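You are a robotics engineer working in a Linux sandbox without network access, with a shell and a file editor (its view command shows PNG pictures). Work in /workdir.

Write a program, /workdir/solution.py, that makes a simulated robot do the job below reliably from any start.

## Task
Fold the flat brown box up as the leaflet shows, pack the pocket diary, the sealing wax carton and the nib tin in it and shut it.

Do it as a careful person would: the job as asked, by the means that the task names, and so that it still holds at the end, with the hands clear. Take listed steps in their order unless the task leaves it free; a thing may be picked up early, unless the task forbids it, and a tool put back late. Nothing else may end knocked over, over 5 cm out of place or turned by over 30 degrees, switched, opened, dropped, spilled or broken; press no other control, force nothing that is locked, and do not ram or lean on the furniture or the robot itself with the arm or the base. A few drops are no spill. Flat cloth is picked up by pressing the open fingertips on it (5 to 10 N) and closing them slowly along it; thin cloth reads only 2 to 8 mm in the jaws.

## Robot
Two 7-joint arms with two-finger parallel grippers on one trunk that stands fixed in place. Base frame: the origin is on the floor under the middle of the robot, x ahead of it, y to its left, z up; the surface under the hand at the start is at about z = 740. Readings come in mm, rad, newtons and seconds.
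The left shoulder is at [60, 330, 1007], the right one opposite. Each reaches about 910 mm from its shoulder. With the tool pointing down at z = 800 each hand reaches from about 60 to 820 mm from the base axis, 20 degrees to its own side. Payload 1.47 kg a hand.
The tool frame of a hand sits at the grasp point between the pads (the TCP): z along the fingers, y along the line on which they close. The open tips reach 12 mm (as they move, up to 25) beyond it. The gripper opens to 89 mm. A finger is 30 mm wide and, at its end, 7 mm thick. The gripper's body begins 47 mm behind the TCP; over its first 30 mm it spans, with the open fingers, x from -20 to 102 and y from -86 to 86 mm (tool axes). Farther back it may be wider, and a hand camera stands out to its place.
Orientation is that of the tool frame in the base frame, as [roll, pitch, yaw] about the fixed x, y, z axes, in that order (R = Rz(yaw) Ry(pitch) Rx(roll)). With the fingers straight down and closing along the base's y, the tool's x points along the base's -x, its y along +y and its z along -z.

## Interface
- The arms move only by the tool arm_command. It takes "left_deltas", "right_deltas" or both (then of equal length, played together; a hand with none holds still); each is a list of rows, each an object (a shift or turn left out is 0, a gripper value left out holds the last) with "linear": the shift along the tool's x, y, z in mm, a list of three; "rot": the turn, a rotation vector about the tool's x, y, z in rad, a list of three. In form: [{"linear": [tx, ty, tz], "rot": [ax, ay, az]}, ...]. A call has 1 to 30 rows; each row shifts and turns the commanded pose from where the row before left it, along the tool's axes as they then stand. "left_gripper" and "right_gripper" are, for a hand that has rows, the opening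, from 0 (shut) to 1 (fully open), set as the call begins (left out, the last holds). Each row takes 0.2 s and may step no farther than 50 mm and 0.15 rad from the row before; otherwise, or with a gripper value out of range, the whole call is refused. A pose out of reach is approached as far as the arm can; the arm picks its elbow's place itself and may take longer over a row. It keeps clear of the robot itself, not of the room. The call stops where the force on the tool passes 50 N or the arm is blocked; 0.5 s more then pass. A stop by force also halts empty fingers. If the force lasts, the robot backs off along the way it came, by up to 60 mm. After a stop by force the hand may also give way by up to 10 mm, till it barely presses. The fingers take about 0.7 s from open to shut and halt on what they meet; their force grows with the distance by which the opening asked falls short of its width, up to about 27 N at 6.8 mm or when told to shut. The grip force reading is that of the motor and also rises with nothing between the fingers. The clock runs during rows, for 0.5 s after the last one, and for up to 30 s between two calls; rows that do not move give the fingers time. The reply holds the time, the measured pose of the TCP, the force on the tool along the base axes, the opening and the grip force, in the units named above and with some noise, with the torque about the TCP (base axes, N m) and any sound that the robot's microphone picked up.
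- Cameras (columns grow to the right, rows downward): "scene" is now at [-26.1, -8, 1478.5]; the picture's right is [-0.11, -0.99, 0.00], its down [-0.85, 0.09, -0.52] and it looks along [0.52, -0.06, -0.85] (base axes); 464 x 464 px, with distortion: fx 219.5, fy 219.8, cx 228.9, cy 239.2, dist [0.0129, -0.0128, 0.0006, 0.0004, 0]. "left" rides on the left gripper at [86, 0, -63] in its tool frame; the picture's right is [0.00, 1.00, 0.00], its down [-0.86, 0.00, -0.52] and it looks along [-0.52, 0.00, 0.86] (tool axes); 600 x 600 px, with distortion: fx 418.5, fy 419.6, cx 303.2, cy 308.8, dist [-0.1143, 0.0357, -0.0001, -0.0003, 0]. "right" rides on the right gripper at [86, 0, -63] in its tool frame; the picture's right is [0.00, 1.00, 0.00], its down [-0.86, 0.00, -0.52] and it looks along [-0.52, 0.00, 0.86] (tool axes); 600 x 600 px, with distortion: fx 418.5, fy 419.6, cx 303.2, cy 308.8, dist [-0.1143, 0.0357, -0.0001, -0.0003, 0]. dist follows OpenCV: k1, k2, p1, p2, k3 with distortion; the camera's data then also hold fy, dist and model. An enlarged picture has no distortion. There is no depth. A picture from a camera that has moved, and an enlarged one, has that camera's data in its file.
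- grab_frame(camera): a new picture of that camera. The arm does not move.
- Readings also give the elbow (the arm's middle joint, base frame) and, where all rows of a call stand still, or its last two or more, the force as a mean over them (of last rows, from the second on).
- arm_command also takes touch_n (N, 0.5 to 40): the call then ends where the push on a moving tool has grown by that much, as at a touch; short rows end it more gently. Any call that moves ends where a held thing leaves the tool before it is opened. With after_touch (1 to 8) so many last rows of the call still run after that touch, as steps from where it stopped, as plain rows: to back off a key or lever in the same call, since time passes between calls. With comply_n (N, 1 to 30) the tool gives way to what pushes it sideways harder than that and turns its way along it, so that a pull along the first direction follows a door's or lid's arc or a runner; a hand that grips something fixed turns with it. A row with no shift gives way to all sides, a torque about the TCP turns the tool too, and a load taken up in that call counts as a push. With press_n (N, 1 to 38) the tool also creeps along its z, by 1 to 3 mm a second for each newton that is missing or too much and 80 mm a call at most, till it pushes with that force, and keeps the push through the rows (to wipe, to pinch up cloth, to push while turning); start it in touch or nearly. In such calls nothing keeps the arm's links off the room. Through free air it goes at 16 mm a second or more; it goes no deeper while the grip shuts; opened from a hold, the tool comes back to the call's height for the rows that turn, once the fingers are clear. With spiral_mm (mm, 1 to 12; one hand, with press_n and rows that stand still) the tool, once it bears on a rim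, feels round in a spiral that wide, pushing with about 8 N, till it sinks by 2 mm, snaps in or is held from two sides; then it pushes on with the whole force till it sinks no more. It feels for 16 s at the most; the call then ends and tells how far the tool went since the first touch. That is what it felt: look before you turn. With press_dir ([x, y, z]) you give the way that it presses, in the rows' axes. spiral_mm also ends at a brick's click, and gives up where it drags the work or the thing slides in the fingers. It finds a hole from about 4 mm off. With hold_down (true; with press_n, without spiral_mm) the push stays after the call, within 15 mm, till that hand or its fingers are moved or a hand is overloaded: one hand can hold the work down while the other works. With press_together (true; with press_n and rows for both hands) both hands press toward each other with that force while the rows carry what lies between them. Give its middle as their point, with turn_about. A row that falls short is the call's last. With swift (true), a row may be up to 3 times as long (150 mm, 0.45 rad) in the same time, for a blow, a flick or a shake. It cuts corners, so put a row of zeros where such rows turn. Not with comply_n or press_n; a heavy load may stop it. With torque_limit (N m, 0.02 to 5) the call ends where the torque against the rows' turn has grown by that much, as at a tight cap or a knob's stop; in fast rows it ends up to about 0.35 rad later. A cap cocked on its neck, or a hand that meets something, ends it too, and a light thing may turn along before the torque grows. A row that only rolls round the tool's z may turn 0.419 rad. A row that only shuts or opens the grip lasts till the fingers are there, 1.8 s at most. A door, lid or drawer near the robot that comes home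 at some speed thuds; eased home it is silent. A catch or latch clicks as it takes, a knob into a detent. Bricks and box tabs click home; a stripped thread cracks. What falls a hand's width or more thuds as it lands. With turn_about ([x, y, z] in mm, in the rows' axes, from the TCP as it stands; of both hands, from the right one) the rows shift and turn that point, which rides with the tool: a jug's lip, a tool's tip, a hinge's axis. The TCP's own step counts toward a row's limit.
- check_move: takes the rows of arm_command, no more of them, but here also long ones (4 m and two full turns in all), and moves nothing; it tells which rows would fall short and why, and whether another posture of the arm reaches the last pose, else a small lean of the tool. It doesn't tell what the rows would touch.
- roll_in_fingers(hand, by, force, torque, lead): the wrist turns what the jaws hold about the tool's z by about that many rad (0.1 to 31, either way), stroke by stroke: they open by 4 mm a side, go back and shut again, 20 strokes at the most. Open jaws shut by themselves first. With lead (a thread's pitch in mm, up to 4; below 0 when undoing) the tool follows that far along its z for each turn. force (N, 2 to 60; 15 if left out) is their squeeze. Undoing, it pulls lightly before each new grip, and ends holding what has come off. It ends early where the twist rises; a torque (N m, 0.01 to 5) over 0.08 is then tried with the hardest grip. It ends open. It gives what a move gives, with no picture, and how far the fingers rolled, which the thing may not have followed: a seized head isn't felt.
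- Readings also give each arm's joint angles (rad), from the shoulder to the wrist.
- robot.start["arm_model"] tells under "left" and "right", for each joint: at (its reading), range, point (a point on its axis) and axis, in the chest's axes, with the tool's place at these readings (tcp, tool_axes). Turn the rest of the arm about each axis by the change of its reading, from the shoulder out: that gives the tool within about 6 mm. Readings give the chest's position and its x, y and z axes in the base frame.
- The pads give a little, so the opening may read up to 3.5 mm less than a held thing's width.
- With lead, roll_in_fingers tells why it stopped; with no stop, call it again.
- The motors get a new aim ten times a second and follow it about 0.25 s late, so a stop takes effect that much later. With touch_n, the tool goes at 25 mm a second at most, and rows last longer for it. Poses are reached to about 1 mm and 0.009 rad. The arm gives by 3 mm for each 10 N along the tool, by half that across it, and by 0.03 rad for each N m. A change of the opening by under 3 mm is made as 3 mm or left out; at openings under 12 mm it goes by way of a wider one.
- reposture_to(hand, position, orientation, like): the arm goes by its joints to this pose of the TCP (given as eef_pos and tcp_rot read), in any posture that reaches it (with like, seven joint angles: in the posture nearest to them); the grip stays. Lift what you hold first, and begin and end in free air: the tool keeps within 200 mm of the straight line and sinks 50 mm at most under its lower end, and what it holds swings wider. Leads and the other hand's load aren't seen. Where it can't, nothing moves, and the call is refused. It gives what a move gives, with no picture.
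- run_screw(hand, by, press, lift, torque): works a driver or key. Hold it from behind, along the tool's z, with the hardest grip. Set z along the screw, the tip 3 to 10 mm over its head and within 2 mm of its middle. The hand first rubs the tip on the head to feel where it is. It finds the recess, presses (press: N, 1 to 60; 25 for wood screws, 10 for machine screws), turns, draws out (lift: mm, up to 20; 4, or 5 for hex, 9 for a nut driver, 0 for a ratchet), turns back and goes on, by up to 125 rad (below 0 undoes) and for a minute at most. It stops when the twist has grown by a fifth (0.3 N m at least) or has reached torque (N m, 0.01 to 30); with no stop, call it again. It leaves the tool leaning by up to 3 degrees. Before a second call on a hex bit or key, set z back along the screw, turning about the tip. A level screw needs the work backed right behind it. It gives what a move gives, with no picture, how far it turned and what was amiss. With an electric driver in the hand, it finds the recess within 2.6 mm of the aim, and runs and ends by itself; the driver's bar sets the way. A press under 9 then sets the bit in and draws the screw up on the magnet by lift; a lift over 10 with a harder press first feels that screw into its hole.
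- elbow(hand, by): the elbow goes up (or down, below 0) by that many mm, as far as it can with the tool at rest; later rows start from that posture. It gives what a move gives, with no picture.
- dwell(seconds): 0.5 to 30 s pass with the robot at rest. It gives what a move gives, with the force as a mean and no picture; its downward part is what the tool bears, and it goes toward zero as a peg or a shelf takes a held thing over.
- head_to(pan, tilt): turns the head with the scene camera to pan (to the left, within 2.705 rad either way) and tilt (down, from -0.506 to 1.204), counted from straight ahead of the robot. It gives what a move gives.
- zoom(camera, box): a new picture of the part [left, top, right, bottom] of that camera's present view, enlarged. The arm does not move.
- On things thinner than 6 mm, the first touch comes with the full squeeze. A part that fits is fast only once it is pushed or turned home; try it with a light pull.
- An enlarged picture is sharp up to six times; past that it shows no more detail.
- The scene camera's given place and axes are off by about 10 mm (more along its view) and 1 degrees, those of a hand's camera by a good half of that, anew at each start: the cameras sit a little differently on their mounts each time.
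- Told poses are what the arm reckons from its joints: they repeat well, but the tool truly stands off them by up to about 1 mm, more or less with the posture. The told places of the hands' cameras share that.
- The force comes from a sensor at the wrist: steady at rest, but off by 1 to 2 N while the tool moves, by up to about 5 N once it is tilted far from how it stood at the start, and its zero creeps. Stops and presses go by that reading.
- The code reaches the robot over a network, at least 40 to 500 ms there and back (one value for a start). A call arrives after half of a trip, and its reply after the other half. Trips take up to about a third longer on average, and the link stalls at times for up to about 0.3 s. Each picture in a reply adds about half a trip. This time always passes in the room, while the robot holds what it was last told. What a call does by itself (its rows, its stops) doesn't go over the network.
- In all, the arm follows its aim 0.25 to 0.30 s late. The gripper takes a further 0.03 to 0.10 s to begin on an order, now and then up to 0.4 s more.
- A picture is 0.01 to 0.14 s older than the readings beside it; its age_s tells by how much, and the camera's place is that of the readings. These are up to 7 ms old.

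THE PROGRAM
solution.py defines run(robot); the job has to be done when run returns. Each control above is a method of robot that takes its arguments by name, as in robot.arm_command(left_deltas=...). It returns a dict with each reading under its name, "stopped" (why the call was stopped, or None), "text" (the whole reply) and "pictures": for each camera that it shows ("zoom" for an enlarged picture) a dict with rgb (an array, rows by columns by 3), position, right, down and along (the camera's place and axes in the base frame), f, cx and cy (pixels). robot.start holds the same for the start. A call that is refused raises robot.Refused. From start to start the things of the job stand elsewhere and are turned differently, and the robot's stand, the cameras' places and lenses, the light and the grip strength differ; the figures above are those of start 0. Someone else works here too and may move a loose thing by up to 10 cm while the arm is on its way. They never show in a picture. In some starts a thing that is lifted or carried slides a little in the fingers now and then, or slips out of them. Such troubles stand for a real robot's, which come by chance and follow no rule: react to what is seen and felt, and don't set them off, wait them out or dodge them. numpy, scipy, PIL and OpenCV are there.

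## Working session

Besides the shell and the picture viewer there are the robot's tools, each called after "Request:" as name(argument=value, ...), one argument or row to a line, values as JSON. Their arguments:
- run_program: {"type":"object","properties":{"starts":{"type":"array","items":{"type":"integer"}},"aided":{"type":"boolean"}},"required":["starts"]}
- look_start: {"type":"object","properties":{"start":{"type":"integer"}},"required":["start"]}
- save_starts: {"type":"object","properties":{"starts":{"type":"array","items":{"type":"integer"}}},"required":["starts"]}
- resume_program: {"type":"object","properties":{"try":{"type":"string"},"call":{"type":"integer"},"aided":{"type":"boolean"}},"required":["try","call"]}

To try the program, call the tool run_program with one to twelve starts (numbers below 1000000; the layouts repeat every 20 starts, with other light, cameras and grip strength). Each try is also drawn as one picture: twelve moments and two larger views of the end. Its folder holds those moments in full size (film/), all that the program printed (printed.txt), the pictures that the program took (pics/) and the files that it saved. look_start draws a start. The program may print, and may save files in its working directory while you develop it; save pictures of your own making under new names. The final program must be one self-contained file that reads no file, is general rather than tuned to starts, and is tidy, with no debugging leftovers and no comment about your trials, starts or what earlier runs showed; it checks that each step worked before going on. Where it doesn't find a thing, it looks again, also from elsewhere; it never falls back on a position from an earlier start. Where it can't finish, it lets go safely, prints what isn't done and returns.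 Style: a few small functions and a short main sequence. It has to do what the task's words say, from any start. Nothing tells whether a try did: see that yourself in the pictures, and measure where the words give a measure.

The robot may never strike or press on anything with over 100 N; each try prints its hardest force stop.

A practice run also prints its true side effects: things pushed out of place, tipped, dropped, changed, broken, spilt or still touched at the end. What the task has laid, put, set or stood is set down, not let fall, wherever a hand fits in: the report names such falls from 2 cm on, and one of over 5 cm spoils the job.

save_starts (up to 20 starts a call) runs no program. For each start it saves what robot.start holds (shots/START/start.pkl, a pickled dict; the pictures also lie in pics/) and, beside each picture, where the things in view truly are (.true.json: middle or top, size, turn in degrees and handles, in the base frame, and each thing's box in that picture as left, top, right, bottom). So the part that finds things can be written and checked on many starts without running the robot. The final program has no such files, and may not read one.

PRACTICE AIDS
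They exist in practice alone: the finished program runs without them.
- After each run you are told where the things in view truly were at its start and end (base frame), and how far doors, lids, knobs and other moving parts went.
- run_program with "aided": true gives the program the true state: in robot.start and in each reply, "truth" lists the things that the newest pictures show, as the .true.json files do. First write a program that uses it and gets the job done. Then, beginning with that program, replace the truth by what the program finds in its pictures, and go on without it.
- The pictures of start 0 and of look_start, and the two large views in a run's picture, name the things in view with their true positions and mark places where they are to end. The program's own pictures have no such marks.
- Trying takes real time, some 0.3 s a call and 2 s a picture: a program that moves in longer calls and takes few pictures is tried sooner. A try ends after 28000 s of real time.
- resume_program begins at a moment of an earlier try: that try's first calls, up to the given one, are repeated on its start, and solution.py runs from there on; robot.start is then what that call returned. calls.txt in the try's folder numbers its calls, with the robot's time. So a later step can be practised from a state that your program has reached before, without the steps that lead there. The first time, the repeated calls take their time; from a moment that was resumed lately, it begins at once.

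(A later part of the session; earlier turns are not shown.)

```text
truly, at the end (base frame, mm): flat brown box middle [514.0, -164.0, 763.0], turned -179.0 degrees; flat brown box inside top [514.0, -166.0, 764.0], turned -179.0 degrees; sealing wax carton middle [576.0, 152.0, 752.0], turned -116.0 degrees; flat brown box back wall middle [517.0, -280.0, 741.0], turned to 13.1 degrees (shut 90.0, open 0.0); flat brown box left back ear middle [584.0, -260.0, 763.0], turned to 85.6 degrees (shut 90.0, open 0.0); flat brown box right back ear middle [449.0, -262.0, 763.0], turned to 88.6 degrees (shut 90.0, open 0.0); flat brown box lid middle [520.0, -393.0, 742.0], turned to -0.0 degrees (shut 90.0, open 0.0); flat brown box left side middle [606.0, -167.0, 784.0], turned to 89.8 degrees (shut 90.0, open 0.0); flat brown box left lid wing middle [624.0, -393.0, 742.0], turned to 1.4 degrees (shut 90.0, open 0.0); flat brown box right side middle [423.0, -171.0, 784.0], turned to 89.3 degrees (shut 90.0, open 0.0); flat brown box right lid wing middle [417.0, -398.0, 742.0], turned to 1.3 degrees (shut 90.0, open 0.0); flat brown box wall top middle [512.0, -83.0, 826.0], turned to 89.1 degrees (shut 90.0, open 0.0); flat brown box front wall middle [512.0, -75.0, 806.0], turned to 89.3 degrees (shut 90.0, open 0.0); flat brown box lid flap middle [523.0, -501.0, 742.0], turned to 0.1 degrees (shut 90.0, open 0.0); leaflet middle [885.0, -155.0, 873.0], turned -88.0 degrees; order tray middle [579.0, 151.0, 745.0], turned -116.0 degrees
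truly, parts that move: flat brown box back wall turns from 90 (shut) to 0 (open) degrees: -0 at the start, -0 to 57.2 on the way, 13.1 at the end; flat brown box right back ear turns from 90 (shut) to 0 (open) degrees: 0 at the start, -8.2 to 161.9 on the way, 88.6 at the end; flat brown box right side turns from 90 (shut) to 0 (open) degrees: 0 at the start, 0 to 138.3 on the way, 89.3 at the end; flat brown box left back ear turns from 90 (shut) to 0 (open) degrees: 0 at the start, -13.9 to 155.5 on the way, 85.6 at the end; flat brown box left side turns from 90 (shut) to 0 (open) degrees: 0 at the start, 0 to 141 on the way, 89.8 at the end; flat brown box lid turns from 90 (shut) to 0 (open) degrees: 0 at the start, -1.2 to 0 on the way, -0 at the end; flat brown box right lid wing turns from 90 (shut) to 0 (open) degrees: 0 at the start, 0 to 4.2 on the way, 1.3 at the end; flat brown box front wall turns from 90 (shut) to 0 (open) degrees: -0 at the start, -0 to 91.5 on the way, 89.3 at the end
Letting go and looking again: an arm does not get where it should
Stopped: an arm does not get where it should. Not done: crease the back wall; raise the back wall; crease the lid's wings and flap; fold the lid's wings in; pack the pocket diary; pack the sealing wax carton; pack the nib tin; shut the lid.

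start 63: the program ran to its end; ended at 920 s after 520 calls; force stops 0; side effects: none; picture: runs/048_start63/film.png
truly, at the start (base frame, mm): flat brown box middle [510.0, -171.0, 741.0], turned 169.0 degrees; pocket diary middle [501.0, 263.0, 752.0], turned 14.0 degrees; flat brown box inside top [510.0, -173.0, 743.0], turned 169.0 degrees; sealing wax carton middle [520.0, 191.0, 752.0], turned 14.0 degrees; nib tin middle [537.0, 124.0, 752.0], turned 14.0 degrees; flat brown box right side middle [399.0, -150.0, 741.0], turned to 0.0 degrees (shut 90.0, open 0.0); flat brown box right back ear middle [377.0, -266.0, 741.0], turned to 0.0 degrees (shut 90.0, open 0.0); flat brown box right front ear middle [421.0, -32.0, 741.0], turned to -0.0 degrees (shut 90.0, open 0.0); flat brown box back wall middle [488.0, -287.0, 741.0], turned to -0.0 degrees (shut 90.0, open 0.0); flat brown box front wall middle [532.0, -55.0, 741.0], turned to -0.0 degrees (shut 90.0, open 0.0); flat brown box wall top middle [536.0, -30.0, 741.0], turned to 0.0 degrees (shut 90.0, open 0.0); flat brown box inner wall middle [541.0, -6.0, 741.0], turned to 0.0 degrees (shut 90.0, open 0.0); order tray middle [519.0, 193.0, 745.0], turned 14.0 degrees; flat brown box left side middle [621.0, -192.0, 741.0], turned to 0.0 degrees (shut 90.0, open 0.0); flat brown box left back ear middle [599.0, -307.0, 741.0], turned to 0.0 degrees (shut 90.0, open 0.0); flat brown box left front ear middle [643.0, -74.0, 741.0], turned to -0.0 degrees (shut 90.0, open 0.0)
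truly, at the end (base frame, mm): flat brown box middle [434.0, -156.0, 741.0], turned 180.0 degrees; flat brown box inside top [434.0, -158.0, 743.0], turned 180.0 degrees; flat brown box left back ear middle [501.0, -250.0, 763.0], turned to 89.3 degrees (shut 90.0, open 0.0); flat brown box wall top middle [434.0, -63.0, 784.0], turned to 90.9 degrees (shut 90.0, open 0.0); flat brown box left lid wing middle [520.0, -161.0, 767.0], turned to 93.0 degrees (shut 90.0, open 0.0); flat brown box left side middle [526.0, -157.0, 763.0], turned to 89.8 degrees (shut 90.0, open 0.0); flat brown box lid middle [434.0, -163.0, 784.0], turned to 93.3 degrees (shut 90.0, open 0.0); flat brown box back wall middle [434.0, -254.0, 763.0], turned to 87.1 degrees (shut 90.0, open 0.0); flat brown box front wall middle [434.0, -59.0, 763.0], turned to 89.3 degrees (shut 90.0, open 0.0); flat brown box lid flap middle [434.0, -71.0, 766.0], turned to 86.2 degrees (shut 90.0, open 0.0); flat brown box inner wall middle [434.0, -67.0, 763.0], turned to 88.2 degrees (shut 90.0, open 0.0); order tray middle [519.0, 193.0, 745.0], turned 14.0 degrees; leaflet middle [794.0, -136.0, 873.0], turned -91.0 degrees; flat brown box right lid wing middle [348.0, -160.0, 767.0], turned to 93.9 degrees (shut 90.0, open 0.0); flat brown box right side middle [343.0, -156.0, 763.0], turned to 90.2 degrees (shut 90.0, open 0.0); green cloth middle [723.0, 250.0, 761.0], its own corners [[758.0, 166.0, 763.0], [631.0, 206.0, 743.0], [691.0, 226.0, 783.0], [816.0, 237.0, 741.0]], 30% lying open
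truly, parts that move: flat brown box right side turns from 90 (shut) to 0 (open) degrees: 0 at the start, 0 to 141.5 on the way, 90.2 at the end; flat brown box right back ear turns from 90 (shut) to 0 (open) degrees: 0 at the start, -15 to 155.3 on the way, 89.4 at the end; flat brown box right front ear turns from 90 (shut) to 0 (open) degrees: -0 at the start, -15 to 156.8 on the way, 89.5 at the end; flat brown box back wall turns from 90 (shut) to 0 (open) degrees: -0 at the start, -2.3 to 90.6 on the way, 87.1 at the end; flat brown box front wall turns from 90 (shut) to 0 (open) degrees: -0 at the start, -0 to 91.4 on the way, 89.3 at the end; flat brown box wall top turns from 90 (shut) to 0 (open) degrees: 0 at the start, 0 to 97.7 on the way, 90.9 at the end; flat brown box inner wall turns from 90 (shut) to 0 (open) degrees: 0 at the start, 0 to 109.2 on the way, 88.2 at the end; flat brown box left side turns from 90 (shut) to 0 (open) degrees: 0 at the start, 0 to 140.2 on the way, 89.8 at the end
The box is folded, packed and shut.

start 68: the program ran to its end; ended at 856 s after 523 calls; force stops 0; side effects: none; picture: runs/048_start68/film.png
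truly, at the start (base frame, mm): flat brown box middle [434.0, -201.0, 741.0], turned 176.0 degrees; pocket diary middle [439.0, 224.0, 752.0], turned -106.0 degrees; flat brown box inside top [434.0, -202.0, 743.0], turned 176.0 degrees; sealing wax carton middle [367.0, 245.0, 752.0], turned -106.0 degrees; nib tin middle [301.0, 263.0, 752.0], turned -106.0 degrees; flat brown box right front ear middle [329.0, -73.0, 741.0], turned to -0.0 degrees (shut 90.0, open 0.0); flat brown box front wall middle [442.0, -83.0, 741.0], turned to -0.0 degrees (shut 90.0, open 0.0); flat brown box wall top middle [443.0, -58.0, 741.0], turned to 0.0 degrees (shut 90.0, open 0.0); order tray middle [370.0, 244.0, 745.0], turned -106.0 degrees; flat brown box inner wall middle [445.0, -33.0, 741.0], turned to 0.0 degrees (shut 90.0, open 0.0); flat brown box right side middle [321.0, -193.0, 741.0], turned to 0.0 degrees (shut 90.0, open 0.0); flat brown box left front ear middle [554.0, -88.0, 741.0], turned to -0.0 degrees (shut 90.0, open 0.0); flat brown box left side middle [547.0, -208.0, 741.0], turned to 0.0 degrees (shut 90.0, open 0.0); flat brown box right back ear middle [313.0, -311.0, 741.0], turned to 0.0 degrees (shut 90.0, open 0.0); flat brown box back wall middle [426.0, -319.0, 741.0], turned to -0.0 degrees (shut 90.0, open 0.0); green cloth middle [673.0, 300.0, 761.0], its own corners [[708.0, 216.0, 763.0], [581.0, 256.0, 743.0], [641.0, 276.0, 783.0], [766.0, 287.0, 741.0]], 30% lying open
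truly, at the end (base frame, mm): flat brown box middle [402.0, -154.0, 741.0], turned -178.0 degrees; flat brown box inside top [402.0, -156.0, 743.0], turned -178.0 degrees; leaflet middle [749.0, -250.0, 873.0], turned -88.0 degrees; flat brown box left back ear middle [473.0, -245.0, 763.0], turned to 89.3 degrees (shut 90.0, open 0.0); flat brown box left lid wing middle [489.0, -155.0, 767.0], turned to 91.9 degrees (shut 90.0, open 0.0); flat brown box left side middle [494.0, -150.0, 763.0], turned to 89.7 degrees (shut 90.0, open 0.0); flat brown box wall top middle [399.0, -60.0, 784.0], turned to 90.7 degrees (shut 90.0, open 0.0); flat brown box lid middle [403.0, -161.0, 784.0], turned to 93.2 degrees (shut 90.0, open 0.0); flat brown box back wall middle [406.0, -251.0, 763.0], turned to 87.1 degrees (shut 90.0, open 0.0); flat brown box front wall middle [399.0, -57.0, 763.0], turned to 89.3 degrees (shut 90.0, open 0.0); flat brown box lid flap middle [399.0, -69.0, 766.0], turned to 86.2 degrees (shut 90.0, open 0.0); flat brown box inner wall middle [399.0, -64.0, 763.0], turned to 88.3 degrees (shut 90.0, open 0.0); flat brown box right lid wing middle [317.0, -161.0, 767.0], turned to 94.2 degrees (shut 90.0, open 0.0); order tray middle [370.0, 244.0, 745.0], turned -106.0 degrees; green cloth middle [673.0, 300.0, 761.0], its own corners [[708.0, 216.0, 763.0], [581.0, 256.0, 743.0], [641.0, 276.0, 783.0], [766.0, 287.0, 741.0]], 30% lying open; flat brown box right side middle [311.0, -157.0, 763.0], turned to 90.0 degrees (shut 90.0, open 0.0)
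truly, parts that move: flat brown box right front ear turns from 90 (shut) to 0 (open) degrees: -0 at the start, -8.7 to 156.9 on the way, 89.5 at the end; flat brown box front wall turns from 90 (shut) to 0 (open) degrees: -0 at the start, -0 to 91.5 on the way, 89.3 at the end; flat brown box wall top turns from 90 (shut) to 0 (open) degrees: 0 at the start, 0 to 97.6 on the way, 90.7 at the end; flat brown box inner wall turns from 90 (shut) to 0 (open) degrees: 0 at the start, 0 to 108.5 on the way, 88.3 at the end; flat brown box right side turns from 90 (shut) to 0 (open) degrees: 0 at the start, 0 to 138.5 on the way, 90 at the end; flat brown box left front ear turns from 90 (shut) to 0 (open) degrees: -0 at the start, -7.7 to 159 on the way, 89.5 at the end; flat brown box left side turns from 90 (shut) to 0 (open) degrees: 0 at the start, 0 to 138 on the way, 89.7 at the end; flat brown box right back ear turns from 90 (shut) to 0 (open) degrees: 0 at the start, -8.7 to 156 on the way, 89.3 at the end
The box is folded, packed and shut.

start 70: the program ran to its end; ended at 738 s after 482 calls; force stops 0; side effects: none; picture: runs/048_start70/film.png
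truly, at the start (base frame, mm): flat brown box middle [523.0, -108.0, 741.0], turned 169.0 degrees; pocket diary middle [615.0, 181.0, 752.0], turned -88.0 degrees; flat brown box inside top [523.0, -109.0, 743.0], turned 169.0 degrees; sealing wax carton middle [540.0, 179.0, 752.0], turned -88.0 degrees; nib tin middle [471.0, 176.0, 752.0], turned -88.0 degrees; order tray middle [543.0, 179.0, 745.0], turned -88.0 degrees; flat brown box right back ear middle [390.0, -202.0, 741.0], turned to 0.0 degrees (shut 90.0, open 0.0); flat brown box back wall middle [500.0, -224.0, 741.0], turned to -0.0 degrees (shut 90.0, open 0.0); flat brown box right side middle [412.0, -86.0, 741.0], turned to 0.0 degrees (shut 90.0, open 0.0); flat brown box right lid wing middle [377.0, -318.0, 741.0], turned to 0.0 degrees (shut 90.0, open 0.0); flat brown box lid middle [479.0, -335.0, 741.0], turned to 0.0 degrees (shut 90.0, open 0.0); flat brown box left back ear middle [611.0, -245.0, 741.0], turned to 0.0 degrees (shut 90.0, open 0.0); flat brown box inner wall middle [555.0, 57.0, 741.0], turned to 0.0 degrees (shut 90.0, open 0.0); flat brown box right front ear middle [435.0, 32.0, 741.0], turned to -0.0 degrees (shut 90.0, open 0.0); flat brown box left side middle [634.0, -129.0, 741.0], turned to 0.0 degrees (shut 90.0, open 0.0); green cloth middle [773.0, 300.0, 761.0], its own corners [[808.0, 216.0, 763.0], [681.0, 256.0, 743.0], [741.0, 276.0, 783.0], [866.0, 287.0, 741.0]], 30% lying open
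truly, at the end (base frame, mm): flat brown box middle [471.0, -163.0, 741.0], turned -177.0 degrees; pocket diary middle [590.0, 197.0, 752.0], turned -89.0 degrees; flat brown box inside top [471.0, -164.0, 743.0], turned -177.0 degrees; sealing wax carton middle [541.0, 178.0, 752.0], turned -88.0 degrees; nib tin middle [471.0, 176.0, 752.0], turned -88.0 degrees; flat brown box left lid wing middle [568.0, -370.0, 819.0], turned to 92.8 degrees (shut 90.0, open 0.0); flat brown box lid flap middle [486.0, -461.0, 862.0], turned to 60.6 degrees (shut 90.0, open 0.0); flat brown box lid middle [482.0, -379.0, 803.0], turned to -1.2 degrees (shut 90.0, open 0.0); flat brown box left back ear middle [543.0, -253.0, 763.0], turned to 87.7 degrees (shut 90.0, open 0.0); flat brown box wall top middle [467.0, -69.0, 785.0], turned to 90.4 degrees (shut 90.0, open 0.0); flat brown box left side middle [563.0, -158.0, 763.0], turned to 89.7 degrees (shut 90.0, open 0.0); flat brown box right lid wing middle [396.0, -378.0, 819.0], turned to 94.9 degrees (shut 90.0, open 0.0); flat brown box back wall middle [477.0, -278.0, 752.0], turned to 28.1 degrees (shut 90.0, open 0.0); flat brown box front wall middle [467.0, -66.0, 763.0], turned to 89.3 degrees (shut 90.0, open 0.0); flat brown box inner wall middle [467.0, -73.0, 763.0], turned to 88.6 degrees (shut 90.0, open 0.0); order tray middle [543.0, 179.0, 745.0], turned -88.0 degrees
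truly, parts that move: flat brown box right back ear turns from 90 (shut) to 0 (open) degrees: 0 at the start, -8.2 to 151.8 on the way, 83.2 at the end; flat brown box back wall turns from 90 (shut) to 0 (open) degrees: -0 at the start, -0 to 82.4 on the way, 28.1 at the end; flat brown box right side turns from 90 (shut) to 0 (open) degrees: 0 at the start, 0 to 138.3 on the way, 89.6 at the end; flat brown box right lid wing turns from 90 (shut) to 0 (open) degrees: 0 at the start, -0.4 to 169.6 on the way, 94.9 at the end; flat brown box lid turns from 90 (shut) to 0 (open) degrees: 0 at the start, -1.7 to 10.6 on the way, -1.2 at the end; flat brown box left back ear turns from 90 (shut) to 0 (open) degrees: 0 at the start, -14 to 160.2 on the way, 87.7 at the end; flat brown box inner wall turns from 90 (shut) to 0 (open) degrees: 0 at the start, 0 to 107.9 on the way, 88.6 at the end; flat brown box right front ear turns from 90 (shut) to 0 (open) degrees: -0 at the start, -8.2 to 157.4 on the way, 89.5 at the end
Letting go and looking again: what was held has slipped out of the fingers
Letting go and looking again: something is in the way of the fingers at the pocket diary
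Letting go and looking again: something is in the way of the fingers at the pocket diary
Letting go and looking again: something is in the way of the fingers at the pocket diary
Letting go and looking again: something is in the way of the fingers at the pocket diary
Stopped: 4 attempts failed. Not done: pack the pocket diary; pack the sealing wax carton; pack the nib tin; shut the lid.

start 73: the program ran to its end; ended at 1142 s after 610 calls; force stops 0; side effects: none; picture: runs/048_start73/film.png
truly, at the start (base frame, mm): flat brown box middle [429.0, -217.0, 741.0], turned 166.0 degrees; pocket diary middle [480.0, 200.0, 752.0], turned -41.0 degrees; flat brown box inside top [429.0, -219.0, 743.0], turned 166.0 degrees; sealing wax carton middle [430.0, 144.0, 752.0], turned -41.0 degrees; nib tin middle [385.0, 91.0, 752.0], turned -41.0 degrees; flat brown box front wall middle [458.0, -103.0, 741.0], turned to -0.0 degrees (shut 90.0, open 0.0); order tray middle [432.0, 146.0, 745.0], turned -41.0 degrees; flat brown box right side middle [319.0, -190.0, 741.0], turned to 0.0 degrees (shut 90.0, open 0.0); flat brown box wall top middle [464.0, -79.0, 741.0], turned to 0.0 degrees (shut 90.0, open 0.0); flat brown box left side middle [539.0, -245.0, 741.0], turned to 0.0 degrees (shut 90.0, open 0.0); flat brown box right front ear middle [349.0, -73.0, 741.0], turned to -0.0 degrees (shut 90.0, open 0.0); flat brown box inner wall middle [470.0, -55.0, 741.0], turned to 0.0 degrees (shut 90.0, open 0.0); flat brown box left front ear middle [568.0, -128.0, 741.0], turned to -0.0 degrees (shut 90.0, open 0.0); flat brown box back wall middle [400.0, -332.0, 741.0], turned to -0.0 degrees (shut 90.0, open 0.0); flat brown box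 right back ear middle [291.0, -304.0, 741.0], turned to 0.0 degrees (shut 90.0, open 0.0); flat brown box left back ear middle [510.0, -359.0, 741.0], turned to 0.0 degrees (shut 90.0, open 0.0)
truly, at the end (base frame, mm): flat brown box middle [377.0, -201.0, 741.0], turned 178.0 degrees; flat brown box inside top [377.0, -203.0, 743.0], turned 178.0 degrees; leaflet middle [744.0, -234.0, 873.0], turned -99.0 degrees; flat brown box left lid wing middle [463.0, -208.0, 767.0], turned to 92.5 degrees (shut 90.0, open 0.0); flat brown box left side middle [469.0, -204.0, 763.0], turned to 89.8 degrees (shut 90.0, open 0.0); flat brown box lid middle [377.0, -208.0, 783.0], turned to 93.5 degrees (shut 90.0, open 0.0); order tray middle [432.0, 146.0, 745.0], turned -41.0 degrees; green cloth middle [673.0, 200.0, 761.0], its own corners [[708.0, 116.0, 763.0], [581.0, 156.0, 743.0], [641.0, 176.0, 783.0], [766.0, 187.0, 741.0]], 30% lying open; flat brown box back wall middle [374.0, -299.0, 763.0], turned to 87.1 degrees (shut 90.0, open 0.0); flat brown box wall top middle [380.0, -108.0, 785.0], turned to 89.9 degrees (shut 90.0, open 0.0); flat brown box front wall middle [380.0, -105.0, 763.0], turned to 89.3 degrees (shut 90.0, open 0.0); flat brown box inner wall middle [379.0, -112.0, 763.0], turned to 89.1 degrees (shut 90.0, open 0.0); flat brown box lid flap middle [379.0, -116.0, 765.0], turned to 86.0 degrees (shut 90.0, open 0.0); flat brown box right lid wing middle [291.0, -203.0, 767.0], turned to 92.9 degrees (shut 90.0, open 0.0); flat brown box right side middle [285.0, -199.0, 763.0], turned to 89.6 degrees (shut 90.0, open 0.0)
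truly, parts that move: flat brown box front wall turns from 90 (shut) to 0 (open) degrees: -0 at the start, -0 to 91.5 on the way, 89.3 at the end; flat brown box right side turns from 90 (shut) to 0 (open) degrees: 0 at the start, 0 to 138.6 on the way, 89.6 at the end; flat brown box wall top turns from 90 (shut) to 0 (open) degrees: 0 at the start, 0 to 97.5 on the way, 89.9 at the end; flat brown box left side turns from 90 (shut) to 0 (open) degrees: 0 at the start, 0 to 139.9 on the way, 89.8 at the end; flat brown box right front ear turns from 90 (shut) to 0 (open) degrees: -0 at the start, -8.8 to 154.4 on the way, 89.5 at the end; flat brown box inner wall turns from 90 (shut) to 0 (open) degrees: 0 at the start, 0 to 107.9 on the way, 89.1 at the end; flat brown box left front ear turns from 90 (shut) to 0 (open) degrees: -0 at the start, -11.7 to 162 on the way, 89.5 at the end; flat brown box back wall turns from 90 (shut) to 0 (open) degrees: -0 at the start, -2.3 to 90.6 on the way, 87.1 at the end
Letting go and looking again: an arm does not get where it should
Letting go and looking again: an arm does not get where it should
Letting go and looking again: an arm does not get where it should
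Letting go and looking again: what was held has slipped out of the fingers
The box is folded, packed and shut.

start 74: the program ran to its end; ended at 757 s after 500 calls; force stops 0; side effects: none; picture: runs/048_start74/film.png
truly, at the start (base frame, mm): flat brown box middle [449.0, -158.0, 742.0], turned 149.0 degrees; pocket diary middle [268.0, 315.0, 752.0], turned 90.0 degrees; flat brown box inside top [448.0, -159.0, 743.0], turned 149.0 degrees; sealing wax carton middle [343.0, 315.0, 752.0], turned 90.0 degrees; nib tin middle [412.0, 315.0, 752.0], turned 90.0 degrees; order tray middle [340.0, 315.0, 745.0], turned 90.0 degrees; leaflet middle [724.0, -78.0, 873.0], turned -87.0 degrees; flat brown box front wall middle [510.0, -56.0, 742.0], turned to -0.0 degrees (shut 90.0, open 0.0); flat brown box wall top middle [522.0, -35.0, 742.0], turned to 0.0 degrees (shut 90.0, open 0.0); green cloth middle [673.0, 350.0, 761.0], its own corners [[708.0, 266.0, 763.0], [581.0, 306.0, 743.0], [641.0, 326.0, 783.0], [766.0, 337.0, 741.0]], 30% lying open; flat brown box inner wall middle [535.0, -13.0, 741.0], turned to 0.0 degrees (shut 90.0, open 0.0); flat brown box left front ear middle [608.0, -112.0, 742.0], turned to -0.0 degrees (shut 90.0, open 0.0); flat brown box right front ear middle [413.0, 4.0, 742.0], turned to -0.0 degrees (shut 90.0, open 0.0); flat brown box left side middle [546.0, -215.0, 742.0], turned to -0.0 degrees (shut 90.0, open 0.0); flat brown box right side middle [352.0, -100.0, 742.0], turned to -0.0 degrees (shut 90.0, open 0.0); flat brown box back wall middle [389.0, -259.0, 742.0], turned to 0.0 degrees (shut 90.0, open 0.0)
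truly, at the end (base frame, mm): flat brown box middle [395.0, -153.0, 741.0], turned -180.0 degrees; pocket diary middle [346.0, -202.0, 751.0], turned 180.0 degrees; flat brown box inside top [395.0, -155.0, 743.0], turned -180.0 degrees; sealing wax carton middle [343.0, 315.0, 752.0], turned 90.0 degrees; nib tin middle [412.0, 315.0, 752.0], turned 90.0 degrees; flat brown box left lid wing middle [482.0, -359.0, 827.0], turned to 92.5 degrees (shut 90.0, open 0.0); flat brown box lid flap middle [396.0, -444.0, 875.0], turned to 59.9 degrees (shut 90.0, open 0.0); flat brown box left back ear middle [462.0, -246.0, 763.0], turned to 89.1 degrees (shut 90.0, open 0.0); flat brown box lid middle [396.0, -365.0, 811.0], turned to -1.1 degrees (shut 90.0, open 0.0); leaflet middle [724.0, -78.0, 873.0], turned -87.0 degrees; flat brown box left side middle [486.0, -153.0, 763.0], turned to 89.9 degrees (shut 90.0, open 0.0); flat brown box wall top middle [394.0, -60.0, 785.0], turned to 89.0 degrees (shut 90.0, open 0.0); flat brown box front wall middle [394.0, -56.0, 763.0], turned to 89.3 degrees (shut 90.0, open 0.0); flat brown box inner wall middle [394.0, -63.0, 764.0], turned to 90.1 degrees (shut 90.0, open 0.0); flat brown box back wall middle [395.0, -268.0, 753.0], turned to 31.8 degrees (shut 90.0, open 0.0); flat brown box right lid wing middle [309.0, -360.0, 827.0], turned to 90.8 degrees (shut 90.0, open 0.0)
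truly, parts that move: flat brown box front wall turns from 90 (shut) to 0 (open) degrees: -0 at the start, -0 to 91.5 on the way, 89.3 at the end; flat brown box wall top turns from 90 (shut) to 0 (open) degrees: 0 at the start, 0 to 97.4 on the way, 89 at the end; flat brown box inner wall turns from 90 (shut) to 0 (open) degrees: 0 at the start, 0 to 107.5 on the way, 90.1 at the end; flat brown box left front ear turns from 90 (shut) to 0 (open) degrees: -0 at the start, -18 to 157.9 on the way, 89.5 at the end; flat brown box right front ear turns from 90 (shut) to 0 (open) degrees: -0 at the start, -6.8 to 157.5 on the way, 89.6 at the end; flat brown box left side turns from 90 (shut) to 0 (open) degrees: -0 at the start, -0 to 142.3 on the way, 89.9 at the end; flat brown box right side turns from 90 (shut) to 0 (open) degrees: -0 at the start, -0 to 137.6 on the way, 91 at the end; flat brown box back wall turns from 90 (shut) to 0 (open) degrees: 0 at the start, -2.3 to 84.4 on the way, 31.8 at the end
Letting go and looking again: the pocket diary does not lie well in the box
Letting go and looking again: something is in the way of the fingers at the pocket diary
Letting go and looking again: something is in the way of the fingers at the pocket diary
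Letting go and looking again: something is in the way of the fingers at the pocket diary
Stopped: 4 attempts failed. Not done: pack the pocket diary; pack the sealing wax carton; pack the nib tin; shut the lid.

start 75: the program ran to its end; ended at 931 s after 532 calls; force stops 0; side effects: none; picture: runs/048_start75/film.png
truly, at the start (base frame, mm): flat brown box middle [504.0, -261.0, 741.0], turned 176.0 degrees; pocket diary middle [492.0, 244.0, 752.0], turned -17.0 degrees; flat brown box inside top [504.0, -262.0, 743.0], turned 176.0 degrees; sealing wax carton middle [471.0, 172.0, 752.0], turned -17.0 degrees; nib tin middle [451.0, 106.0, 752.0], turned -17.0 degrees; green cloth middle [723.0, 250.0, 761.0], its own corners [[758.0, 166.0, 763.0], [631.0, 206.0, 743.0], [691.0, 226.0, 783.0], [816.0, 237.0, 741.0]], 30% lying open; flat brown box right side middle [392.0, -252.0, 741.0], turned to 0.0 degrees (shut 90.0, open 0.0); flat brown box front wall middle [514.0, -143.0, 741.0], turned to -0.0 degrees (shut 90.0, open 0.0); order tray middle [471.0, 175.0, 745.0], turned -17.0 degrees; flat brown box back wall middle [495.0, -378.0, 741.0], turned to -0.0 degrees (shut 90.0, open 0.0); flat brown box right front ear middle [401.0, -132.0, 741.0], turned to -0.0 degrees (shut 90.0, open 0.0); flat brown box wall top middle [515.0, -118.0, 741.0], turned to 0.0 degrees (shut 90.0, open 0.0); flat brown box right back ear middle [383.0, -369.0, 741.0], turned to 0.0 degrees (shut 90.0, open 0.0); flat brown box left side middle [617.0, -269.0, 741.0], turned to 0.0 degrees (shut 90.0, open 0.0); flat brown box inner wall middle [517.0, -93.0, 741.0], turned to 0.0 degrees (shut 90.0, open 0.0); flat brown box left front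 ear middle [626.0, -149.0, 741.0], turned to -0.0 degrees (shut 90.0, open 0.0)
truly, at the end (base frame, mm): flat brown box middle [417.0, -176.0, 741.0], turned -177.0 degrees; flat brown box inside top [417.0, -178.0, 743.0], turned -177.0 degrees; flat brown box left back ear middle [490.0, -265.0, 763.0], turned to 89.3 degrees (shut 90.0, open 0.0); flat brown box left lid wing middle [503.0, -175.0, 767.0], turned to 93.2 degrees (shut 90.0, open 0.0); flat brown box left side middle [509.0, -171.0, 763.0], turned to 89.7 degrees (shut 90.0, open 0.0); flat brown box lid middle [418.0, -183.0, 784.0], turned to 93.1 degrees (shut 90.0, open 0.0); flat brown box back wall middle [423.0, -274.0, 763.0], turned to 87.1 degrees (shut 90.0, open 0.0); flat brown box wall top middle [412.0, -83.0, 785.0], turned to 89.4 degrees (shut 90.0, open 0.0); order tray middle [471.0, 175.0, 745.0], turned -17.0 degrees; leaflet middle [793.0, -169.0, 873.0], turned -101.0 degrees; flat brown box front wall middle [411.0, -80.0, 763.0], turned to 89.3 degrees (shut 90.0, open 0.0); flat brown box lid flap middle [412.0, -91.0, 767.0], turned to 86.3 degrees (shut 90.0, open 0.0); flat brown box inner wall middle [412.0, -87.0, 763.0], turned to 89.6 degrees (shut 90.0, open 0.0); flat brown box right lid wing middle [332.0, -186.0, 767.0], turned to 93.5 degrees (shut 90.0, open 0.0); flat brown box right side middle [326.0, -182.0, 763.0], turned to 89.9 degrees (shut 90.0, open 0.0); green cloth middle [723.0, 250.0, 761.0], its own corners [[758.0, 166.0, 763.0], [631.0, 206.0, 743.0], [691.0, 226.0, 783.0], [816.0, 237.0, 741.0]], 30% lying open
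truly, parts that move: flat brown box right side turns from 90 (shut) to 0 (open) degrees: 0 at the start, 0 to 139.3 on the way, 89.9 at the end; flat brown box front wall turns from 90 (shut) to 0 (open) degrees: -0 at the start, -0 to 91.4 on the way, 89.3 at the end; flat brown box back wall turns from 90 (shut) to 0 (open) degrees: -0 at the start, -2.4 to 90.6 on the way, 87.1 at the end; flat brown box right front ear turns from 90 (shut) to 0 (open) degrees: -0 at the start, -10.3 to 160.3 on the way, 89.5 at the end; flat brown box wall top turns from 90 (shut) to 0 (open) degrees: 0 at the start, 0 to 97.8 on the way, 89.4 at the end; flat brown box right back ear turns from 90 (shut) to 0 (open) degrees: 0 at the start, -10.2 to 157.1 on the way, 89.3 at the end; flat brown box left side turns from 90 (shut) to 0 (open) degrees: 0 at the start, 0 to 140.4 on the way, 89.7 at the end; flat brown box inner wall turns from 90 (shut) to 0 (open) degrees: 0 at the start, 0 to 108.5 on the way, 89.6 at the end
Letting go and looking again: the sealing wax carton has been moved
The box is folded, packed and shut.
```

```bash
cd /workdir; for s in 57 70 74; do echo "=== $s"; awk '/STEP 13/{p=1} p' runs/048_start$s/log.txt | grep -v "park:\|repose\|let_go" | cut -c1-190 | head -48; done
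```

```text
=== 57
STEP 13 pack('pocket diary',) c403
  pack:834 R[ 106.1 -263.8  289.3]F[-0.2  0.1  0.4]w0.0
  spot c405 pocket diary [ -24.6   -7.7 1480.1] [401.1 229.7  72.1] err[-3.9  3.7  0.1] z752
  close_in:815 L[-84.  351.5 125.5]F[ 0.1 -0.2 -0.2]w88.9
  spot c407 pocket diary [364.  119.4 953.4] [406.9 230.2  71.6] err[ 1.9  4.2 -0.4] z752
  pack:836 L[-70.9 380.7  68.1]F[-0.1 -0.  -0.3]w69.9
  pack:837 L[-70.5 380.7   8.4]F[ 0.  -0.1 -0.2]w69.9
  spot c410 pocket diary [379.  148.5 836.7] [407.5 232.5  71.6] err[ 2.5  6.5 -0.4] z752
  pack:841 L[-70.5 380.9   8.5]F[ 0.1 -0.4 -0.3]w52.0
  pack:844 L[-26.1 -48.6  59.1]F[ 0.  -0.3 -0.8]w52.0
  check c416 t684 [ 462.8 -153.4   -1.9] err[-1.2 -0.4  0.1]
  pack:846 L[-26.7 -48.7   7.8]F[ 0.4 -0.1  0.2]w52.0
  pack:847 L[-26.7 -48.6   7.8]F[ 0.1  0.2 -0.2]w61.9
  pack:848 L[-26.6 -47.6  76.6]F[ 0.  -0.1 -0.5]w61.9
  spot c422 pocket diary [ -24.6   -7.5 1480.1] None 
  spot c425 pocket diary [ -24.6   -7.6 1480.1] [ 436.6 -201.7  178.4] err[-1.4 -0.7  0.4] z751
LOOK c430 t698 [ 462.7 -153.5   -1.9] err[-1.3 -0.5  0.1] | F:89 T:90 I:90 B:28 Fl:61 Wn:94 Wf:94 Sf:90 Eff:90 Ebf:86
STEP 14 pack('sealing wax carton',) c430
  pack:834 R[ 106.5 -262.   290.6]F[0.3 0.2 0.7]w0.0
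  spot c432 sealing wax carton [ -24.6   -7.7 1480.1] [474.2 206.   71.6] err[-1.8  3.  -0.4] z752
  close_in:815 L[ -9.1 332.3 125.5]F[ 0.2  0.1 -0.2]w88.9
  spot c434 sealing wax carton [437.1  97.6 952.7] None 
PRINT Letting go and looking again: the sealing wax carton is not where it seemed to be
LOOK c440 t713 [ 462.6 -153.4   -1.9] err[-1.4 -0.4  0.1] | F:89 T:90 I:90 B:28 Fl:61 Wn:94 Wf:94 Sf:90 Eff:90 Ebf:86
  pack:834 R[ 106.2 -262.6  290. ]F[-0.6  0.5  0.7]w0.0
  spot c442 sealing wax carton [ -24.5   -7.7 1480.1] [474.1 206.   71.6] err[-1.9  3.  -0.4] z752
  close_in:815 L[ -9.7 329.8 124.1]F[ 0.1 -0.2 -0.7]w88.9
  spot c444 sealing wax carton [437.   96.8 952.3] None 
PRINT Letting go and looking again: the sealing wax carton is not where it seemed to be
LOOK c450 t728 [ 462.7 -153.4   -1.9] err[-1.3 -0.4  0.1] | F:89 T:90 I:90 B:28 Fl:61 Wn:94 Wf:94 Sf:90 Eff:90 Ebf:86
  pack:834 R[ 106.5 -263.2  290.6]F[-0.   0.3  0.9]w0.0
  spot c452 sealing wax carton [ -24.5   -7.7 1480.1] [474.2 205.8  71.3] err[-1.8  2.8 -0.7] z752
  close_in:815 L[ -9.3 330.1 125.2]F[ 0.2  0.1 -0.4]w88.9
  spot c454 sealing wax carton [437.4  96.6 953.7] None 
PRINT Letting go and looking again: the sealing wax carton is not where it seemed to be
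LOOK c461 t743 [ 462.6 -153.5   -1.9] err[-1.4 -0.5  0.1] | F:89 T:90 I:90 B:28 Fl:61 Wn:94 Wf:94 Sf:90 Eff:90 Ebf:86
  pack:834 R[ 105.9 -262.8  290.7]F[-0.   0.2  0.5]w0.0
  spot c463 sealing wax carton [ -24.5   -7.7 1480.1] [474.  206.   71.6] err[-2.   3.  -0.4] z752
  close_in:815 L[ -9.9 329.6 125.9]F[ 0.1  0.2 -0.5]w88.9
  spot c465 sealing wax carton [437.8  95.8 953.7] None 
PRINT Letting go and looking again: the sealing wax carton is not where it seemed to be
LOOK c471 t758 [ 462.7 -153.5   -1.9] err[-1.3 -0.5  0.1] | F:89 T:90 I:90 B:28 Fl:61 Wn:94 Wf:94 Sf:90 Eff:90 Ebf:86
PRINT Stopped: 4 attempts failed. Not done: pack the sealing wax carton; pack the nib tin; shut the lid.
=== 70
STEP 13 pack('pocket diary',) c431
  pack:834 R[  74.3 -260.5  290.2]F[-1.  -0.5  0. ]w0.0
  spot c433 pocket diary [ -24.7   -7.7 1480. ] [619.5 183.5  92.3] err[4.5 2.5 0.3] z752
  close_in:815 L[164.4 310.  124.8]F[ 0.1 -0.5 -0.8]w88.8
  spot c435 pocket diary [623.2  69.  951.7] [613.8 181.6  92.2] err[-1.2  0.6  0.2] z752
  pack:836 L[160.  338.4  67.2]F[ 0.1 -0.2 -1.2]w69.9
  pack:837 L[160.4 337.6  15.3]F[ 0.4  0.4 -0.5]w69.9
PRINT Letting go and looking again: something is in the way of the fingers at the pocket diary
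LOOK c443 t683 [ 472.1 -164.4    3. ] err[ 1.1 -1.4  0. ] | F:89 T:90 I:89 B:28 Fl:61 Wn:95 Wf:93 Sf:90 Eff:90 Ebf:88
  pack:834 R[  74.2 -259.1  290.5]F[ 0.2 -0.1  0.1]w0.0
  spot c445 pocket diary [ -24.7   -7.7 1480. ] [592.5 199.5  90. ] err[ 3.5  2.5 -1. ] z752
  close_in:815 L[137.8 328.2 126.2]F[ 0.3 -0.  -1.2]w88.8
  spot c447 pocket diary [592.1  85.3 954.2] [588.3 197.7  91.1] err[-0.7  0.7  0.1] z752
  pack:836 L[134.9 355.7  69.8]F[ 0.6 -0.2 -0.8]w69.7
  pack:837 L[135.7 356.2  15.3]F[0.5 0.3 0. ]w69.7
PRINT Letting go and looking again: something is in the way of the fingers at the pocket diary
LOOK c455 t701 [ 471.8 -164.3    3.1] err[ 0.8 -1.3  0.1] | F:89 T:90 I:89 B:28 Fl:61 Wn:95 Wf:93 Sf:90 Eff:90 Ebf:88
  pack:834 R[  75.5 -260.   290.4]F[-0.1 -0.3 -0.3]w0.0
  spot c457 pocket diary [ -24.7   -7.8 1480. ] [592.5 199.5  90. ] err[ 3.5  2.5 -1. ] z752
  close_in:815 L[138.3 326.2 124.6]F[ 0.3 -0.2 -0.9]w88.8
  spot c459 pocket diary [592.2  83.5 952.9] [588.  197.5  90. ] err[-1.   0.5 -1. ] z752
  pack:836 L[135.1 353.9  67.9]F[ 0.4 -0.3 -1.1]w69.7
  pack:837 L[135.9 354.   15. ]F[ 0.6 -0.3 -0.2]w69.7
PRINT Letting go and looking again: something is in the way of the fingers at the pocket diary
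LOOK c467 t718 [ 471.9 -164.4    3. ] err[ 0.9 -1.4  0. ] | F:89 T:90 I:89 B:28 Fl:61 Wn:95 Wf:93 Sf:90 Eff:90 Ebf:88
  pack:834 R[  75.3 -259.7  290.3]F[-0.4  0.1 -0.3]w0.0
  spot c469 pocket diary [ -24.7   -7.7 1480. ] [592.5 199.5  90. ] err[ 2.5  2.5 -1. ] z752
  close_in:815 L[137.6 326.3 123.7]F[ 0.6  0.4 -1.4]w88.8
  spot c471 pocket diary [592.3  83.9 951.9] [588.3 198.2  91. ] err[-1.7  1.2  0. ] z752
  pack:836 L[134.7 355.9  67.4]F[ 0.5  0.4 -1.4]w69.9
  pack:837 L[135.  355.   14.9]F[ 0.4 -0.  -0.1]w69.9
PRINT Letting go and looking again: something is in the way of the fingers at the pocket diary
LOOK c479 t735 [ 471.8 -164.3    3. ] err[ 0.8 -1.3  0. ] | F:89 T:90 I:89 B:28 Fl:61 Wn:95 Wf:93 Sf:90 Eff:90 Ebf:88
PRINT Stopped: 4 attempts failed. Not done: pack the pocket diary; pack the sealing wax carton; pack the nib tin; shut the lid.
=== 74
STEP 13 pack('pocket diary',) c417
  pack:834 R[ 162.4 -269.7  289.5]F[ 0.3 -0.5  0.4]w0.0
  spot c419 pocket diary [ -24.7   -7.7 1479.9] [264.  320.5  90. ] err[-4.   5.5  0. ] z752
  close_in:815 L[-125.9  443.3  124.4]F[ 0.1 -0.5  0. ]w88.8
  spot c421 pocket diary [264.7 203.6 951.9] [271.  316.5  90. ] err[3.  1.5 0. ] z752
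  close_in:815 L[-119.1  439.2  124.4]F[-0.  -0.1 -0.3]w88.8
  spot c423 pocket diary [271.7 199.7 951.5] [270.5 316.   90. ] err[2.5 1.  0. ] z752
  pack:836 L[-119.5  469.2   67.6]F[-0.1 -0.3 -0.2]w69.9
  pack:837 L[-119.4  469.2    7.5]F[ 0.1 -0.3 -0.1]w69.9
  spot c426 pocket diary [270.8 230.  834.9] None 
  pack:841 L[-119.2  469.2    7.9]F[-0.  -0.3  0. ]w52.5
  pack:844 L[-26.1 -46.4  54.8]F[ 0.1 -0.2 -0.7]w52.5
  check c432 t686 [ 394.9 -151.1    0.5] err[-1.1  1.9  0.5]
  pack:846 L[-26.6 -47.   48. ]F[-0.2 -0.3 -0.2]w52.5
  pack:847 L[-26.6 -47.   48. ]F[-0.1 -0.3 -0.2]w61.9
  pack:848 L[-25.8 -47.8  77.6]F[-0.1 -0.1 -0.5]w61.9
  spot c439 pocket diary [ -24.7   -7.7 1479.9] None 
  spot c442 pocket diary [ -24.7   -7.7 1479.9] [ 352.  -200.5  180. ] err[5.  1.5 0. ] z751
PRINT Letting go and looking again: the pocket diary does not lie well in the box
LOOK c447 t700 [ 395.  -151.     0.5] err[-1.   2.   0.5] | F:89 T:89 I:90 B:29 Fl:60 Wf:92 Sf:90 Eff:90 Ebf:89
  pack:834 R[ 163.4 -269.5  290.5]F[ 0.1 -0.6  0.6]w0.0
  spot c449 pocket diary [ -24.7   -7.8 1479.9] None 
  spot c452 pocket diary [ -24.8   -7.7 1479.9] [ 352.  -200.5  180. ] err[5.  1.5 0. ] z751
  close_in:815 L[-14.6 -49.5 125.8]F[ 0.3  0.2 -0.3]w88.8
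  spot c454 pocket diary [ 467.7 -202.1  954. ] [ 346.  -199.5    0. ] err[-1.   2.5  0. ] z751
  close_in:815 L[-20.3 -47.2 125.2]F[-0.  -0.1 -0.5]w88.8
  spot c456 pocket diary [ 461.1 -199.5  953.3] [ 345.  -199.5  180. ] err[-2.   2.5  0. ] z751
  pack:836 L[-50.8 -47.3  68.9]F[ 0.1 -0.7 -0.4]w69.5
  pack:837 L[-50.9 -48.6  24.9]F[ 0.3 -0.5  0.4]w69.5
PRINT Letting go and looking again: something is in the way of the fingers at the pocket diary
LOOK c464 t716 [ 394.7 -151.2    0.4] err[-0.3  1.8  0.4] | F:89 T:89 I:90 B:29 Fl:60 Wf:92 Sf:90 Eff:90 Ebf:89
  pack:834 R[ 163.2 -269.2  289.6]F[ 0.5 -0.9  0.1]w0.0
  spot c466 pocket diary [ -24.7   -7.7 1479.9] None 
  spot c469 pocket diary [ -24.7   -7.7 1479.9] [ 351.5 -200.5  180. ] err[4.5 0.5 0. ] z751
  close_in:815 L[-10.9 -48.7 124.9]F[ 0.2 -0.  -0.3]w88.8
  spot c471 pocket diary [ 471.  -200.   952.5] [ 345. -199.  180.] err[-2.  2.  0.] z751
  close_in:815 L[-18.9 -48.1 125.9]F[ 0.1 -0.2 -0.3]w88.8
  spot c473 pocket diary [ 462.9 -199.7  953.4] [ 345.  -199.5  180. ] err[-2.   1.5  0. ] z751
  pack:836 L[-48.9 -48.1  69.2]F[-0.  -0.4 -0.3]w69.9
  pack:837 L[-48.4 -49.5  22.9]F[ 0.3 -0.   1.7]w69.9
PRINT Letting go and looking again: something is in the way of the fingers at the pocket diary
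LOOK c481 t737 [ 394.5 -151.3    0.4] err[-0.5  1.7  0.4] | F:89 T:89 I:90 B:31 Fl:60 Wf:92 Sf:90 Eff:90 Ebf:89
  pack:834 R[ 163.1 -269.2  290.4]F[ 0.6 -0.5  0.4]w0.0
  spot c483 pocket diary [ -24.8   -7.7 1479.9] None 
  spot c486 pocket diary [ -24.7   -7.7 1479.9] [ 351.5 -200.5  180. ] err[5.5 1.5 0. ] z751
  close_in:815 L[-14.1 -48.6 124.7]F[-0.2 -0.3 -0.3]w88.8
  spot c488 pocket diary [ 466.7 -201.5  952.6] [ 344.5 -199.5  180. ] err[-1.5  2.5  0. ] z751
  close_in:815 L[-21.1 -48.  125.1]F[-0.1 -0.2 -0.5]w88.8
```

```bash
cd /workdir && for s in 57 70 74; do ls runs/048_start$s/pics | tail -75 | grep png | tr '\n' ' '; echo; done; grep -n "" runs/048_start74/calls.txt | sed -n 425,440p | cut -c1-260; cat mont.py vl.py
```

```text
420_right.png 421_left.png 445_zoom.png 446_right.png 447_left.png 449_zoom.png 451_left.png 454_left.png 458_zoom.png 459_right.png 460_left.png 467_zoom.png 468_zoom.png 469_right.png 470_left.png 473_zoom.png 474_right.png 475_left.png 477_zoom.png 479_left.png 483_zoom.png 484_right.png 485_left.png 487_zoom.png 489_left.png 494_zoom.png 495_right.png 496_left.png 498_zoom.png 500_left.png 505_zoom.png 506_right.png 507_left.png 509_zoom.png 511_left.png 515_zoom.png 516_right.png 517_left.png 
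399_zoom.png 400_right.png 401_left.png 403_zoom.png 404_right.png 405_left.png 408_zoom.png 409_right.png 410_left.png 443_zoom.png 444_right.png 445_left.png 447_zoom.png 448_right.png 449_left.png 473_zoom.png 474_right.png 475_left.png 477_zoom.png 479_left.png 485_zoom.png 486_right.png 487_left.png 489_zoom.png 491_left.png 498_zoom.png 499_right.png 500_left.png 502_zoom.png 504_left.png 510_zoom.png 511_right.png 512_left.png 514_zoom.png 516_left.png 523_zoom.png 524_right.png 525_left.png 
472_left.png 476_zoom.png 477_right.png 478_left.png 486_zoom.png 487_zoom.png 488_right.png 489_left.png 492_zoom.png 493_right.png 494_left.png 496_zoom.png 497_zoom.png 498_right.png 499_left.png 501_left.png 503_left.png 509_zoom.png 510_right.png 511_left.png 513_zoom.png 514_zoom.png 515_right.png 516_left.png 519_left.png 521_left.png 527_zoom.png 528_right.png 529_left.png 531_zoom.png 532_zoom.png 533_right.png 534_left.png 536_left.png 538_left.png 544_zoom.png 545_right.png 546_left.png 
425:425 677.1 s arm_command
426:426 677.1 s grab_frame
427:427 679.1 s arm_command
428:428 685.7 s arm_command
429:429 686.5 s arm_command
430:430 686.5 s zoom
431:431 686.6 s grab_frame
432:432 686.8 s grab_frame
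433:433 688.3 s arm_command
434:434 689.5 s arm_command
435:435 690.5 s arm_command
436:436 691.6 s arm_command
437:437 694.0 s arm_command
438:438 696.7 s reposture_to
439:439 696.8 s zoom
440:440 696.9 s zoom
import sys
from PIL import Image, ImageDraw
out=sys.argv[1]; cols=int(sys.argv[2]); size=int(sys.argv[3]); files=sys.argv[4:]
rot=out.endswith('_r.png')
rows=(len(files)+cols-1)//cols
im=Image.new('RGB',(cols*size,rows*size))
for i,f in enumerate(files):
    a=Image.open(f).convert('RGB')
    k=size/max(a.size); a=a.resize((int(a.size[0]*k),int(a.size[1]*k)),Image.LANCZOS)
    if rot: a=a.rotate(180)
    ImageDraw.Draw(a).text((4,4),f.split('/')[-1],fill=(0,255,255))
    im.paste(a,((i%cols)*size,(i//cols)*size))
im.save(out)
from vt1 import *
def load(run,n):
    f=glob.glob(f'runs/{run}/pics/{n+1:03d}_*.json'); f=[x for x in f if 'true' not in x][0]; d=json.load(open(f)); d['rgb']=np.array(Image.open(f[:-4]+'png').convert('RGB')); return d
def states(run): return [json.loads(l) for l in open(f'runs/{run}/states.txt')]
def boxat(run,step):
    s=[x for x in states(run) if x['step']==step][0]; b=Box(None); b.state=np.array(s['state']); b.home=np.array(s['home'])
    for k,(m,t) in s['cams'].items(): b.cameras[k].mount=np.array(m); b.cameras[k].table=np.float32(t)
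    return b
```

```bash
cd /workdir && python3 mont.py /tmp/a.png 3 500 runs/048_start57/pics/{477_zoom,479_left}.png runs/048_start70/pics/{479_left,491_left}.png runs/048_start74/pics/{472_left,501_left}.png
```

```text
(no output)
```

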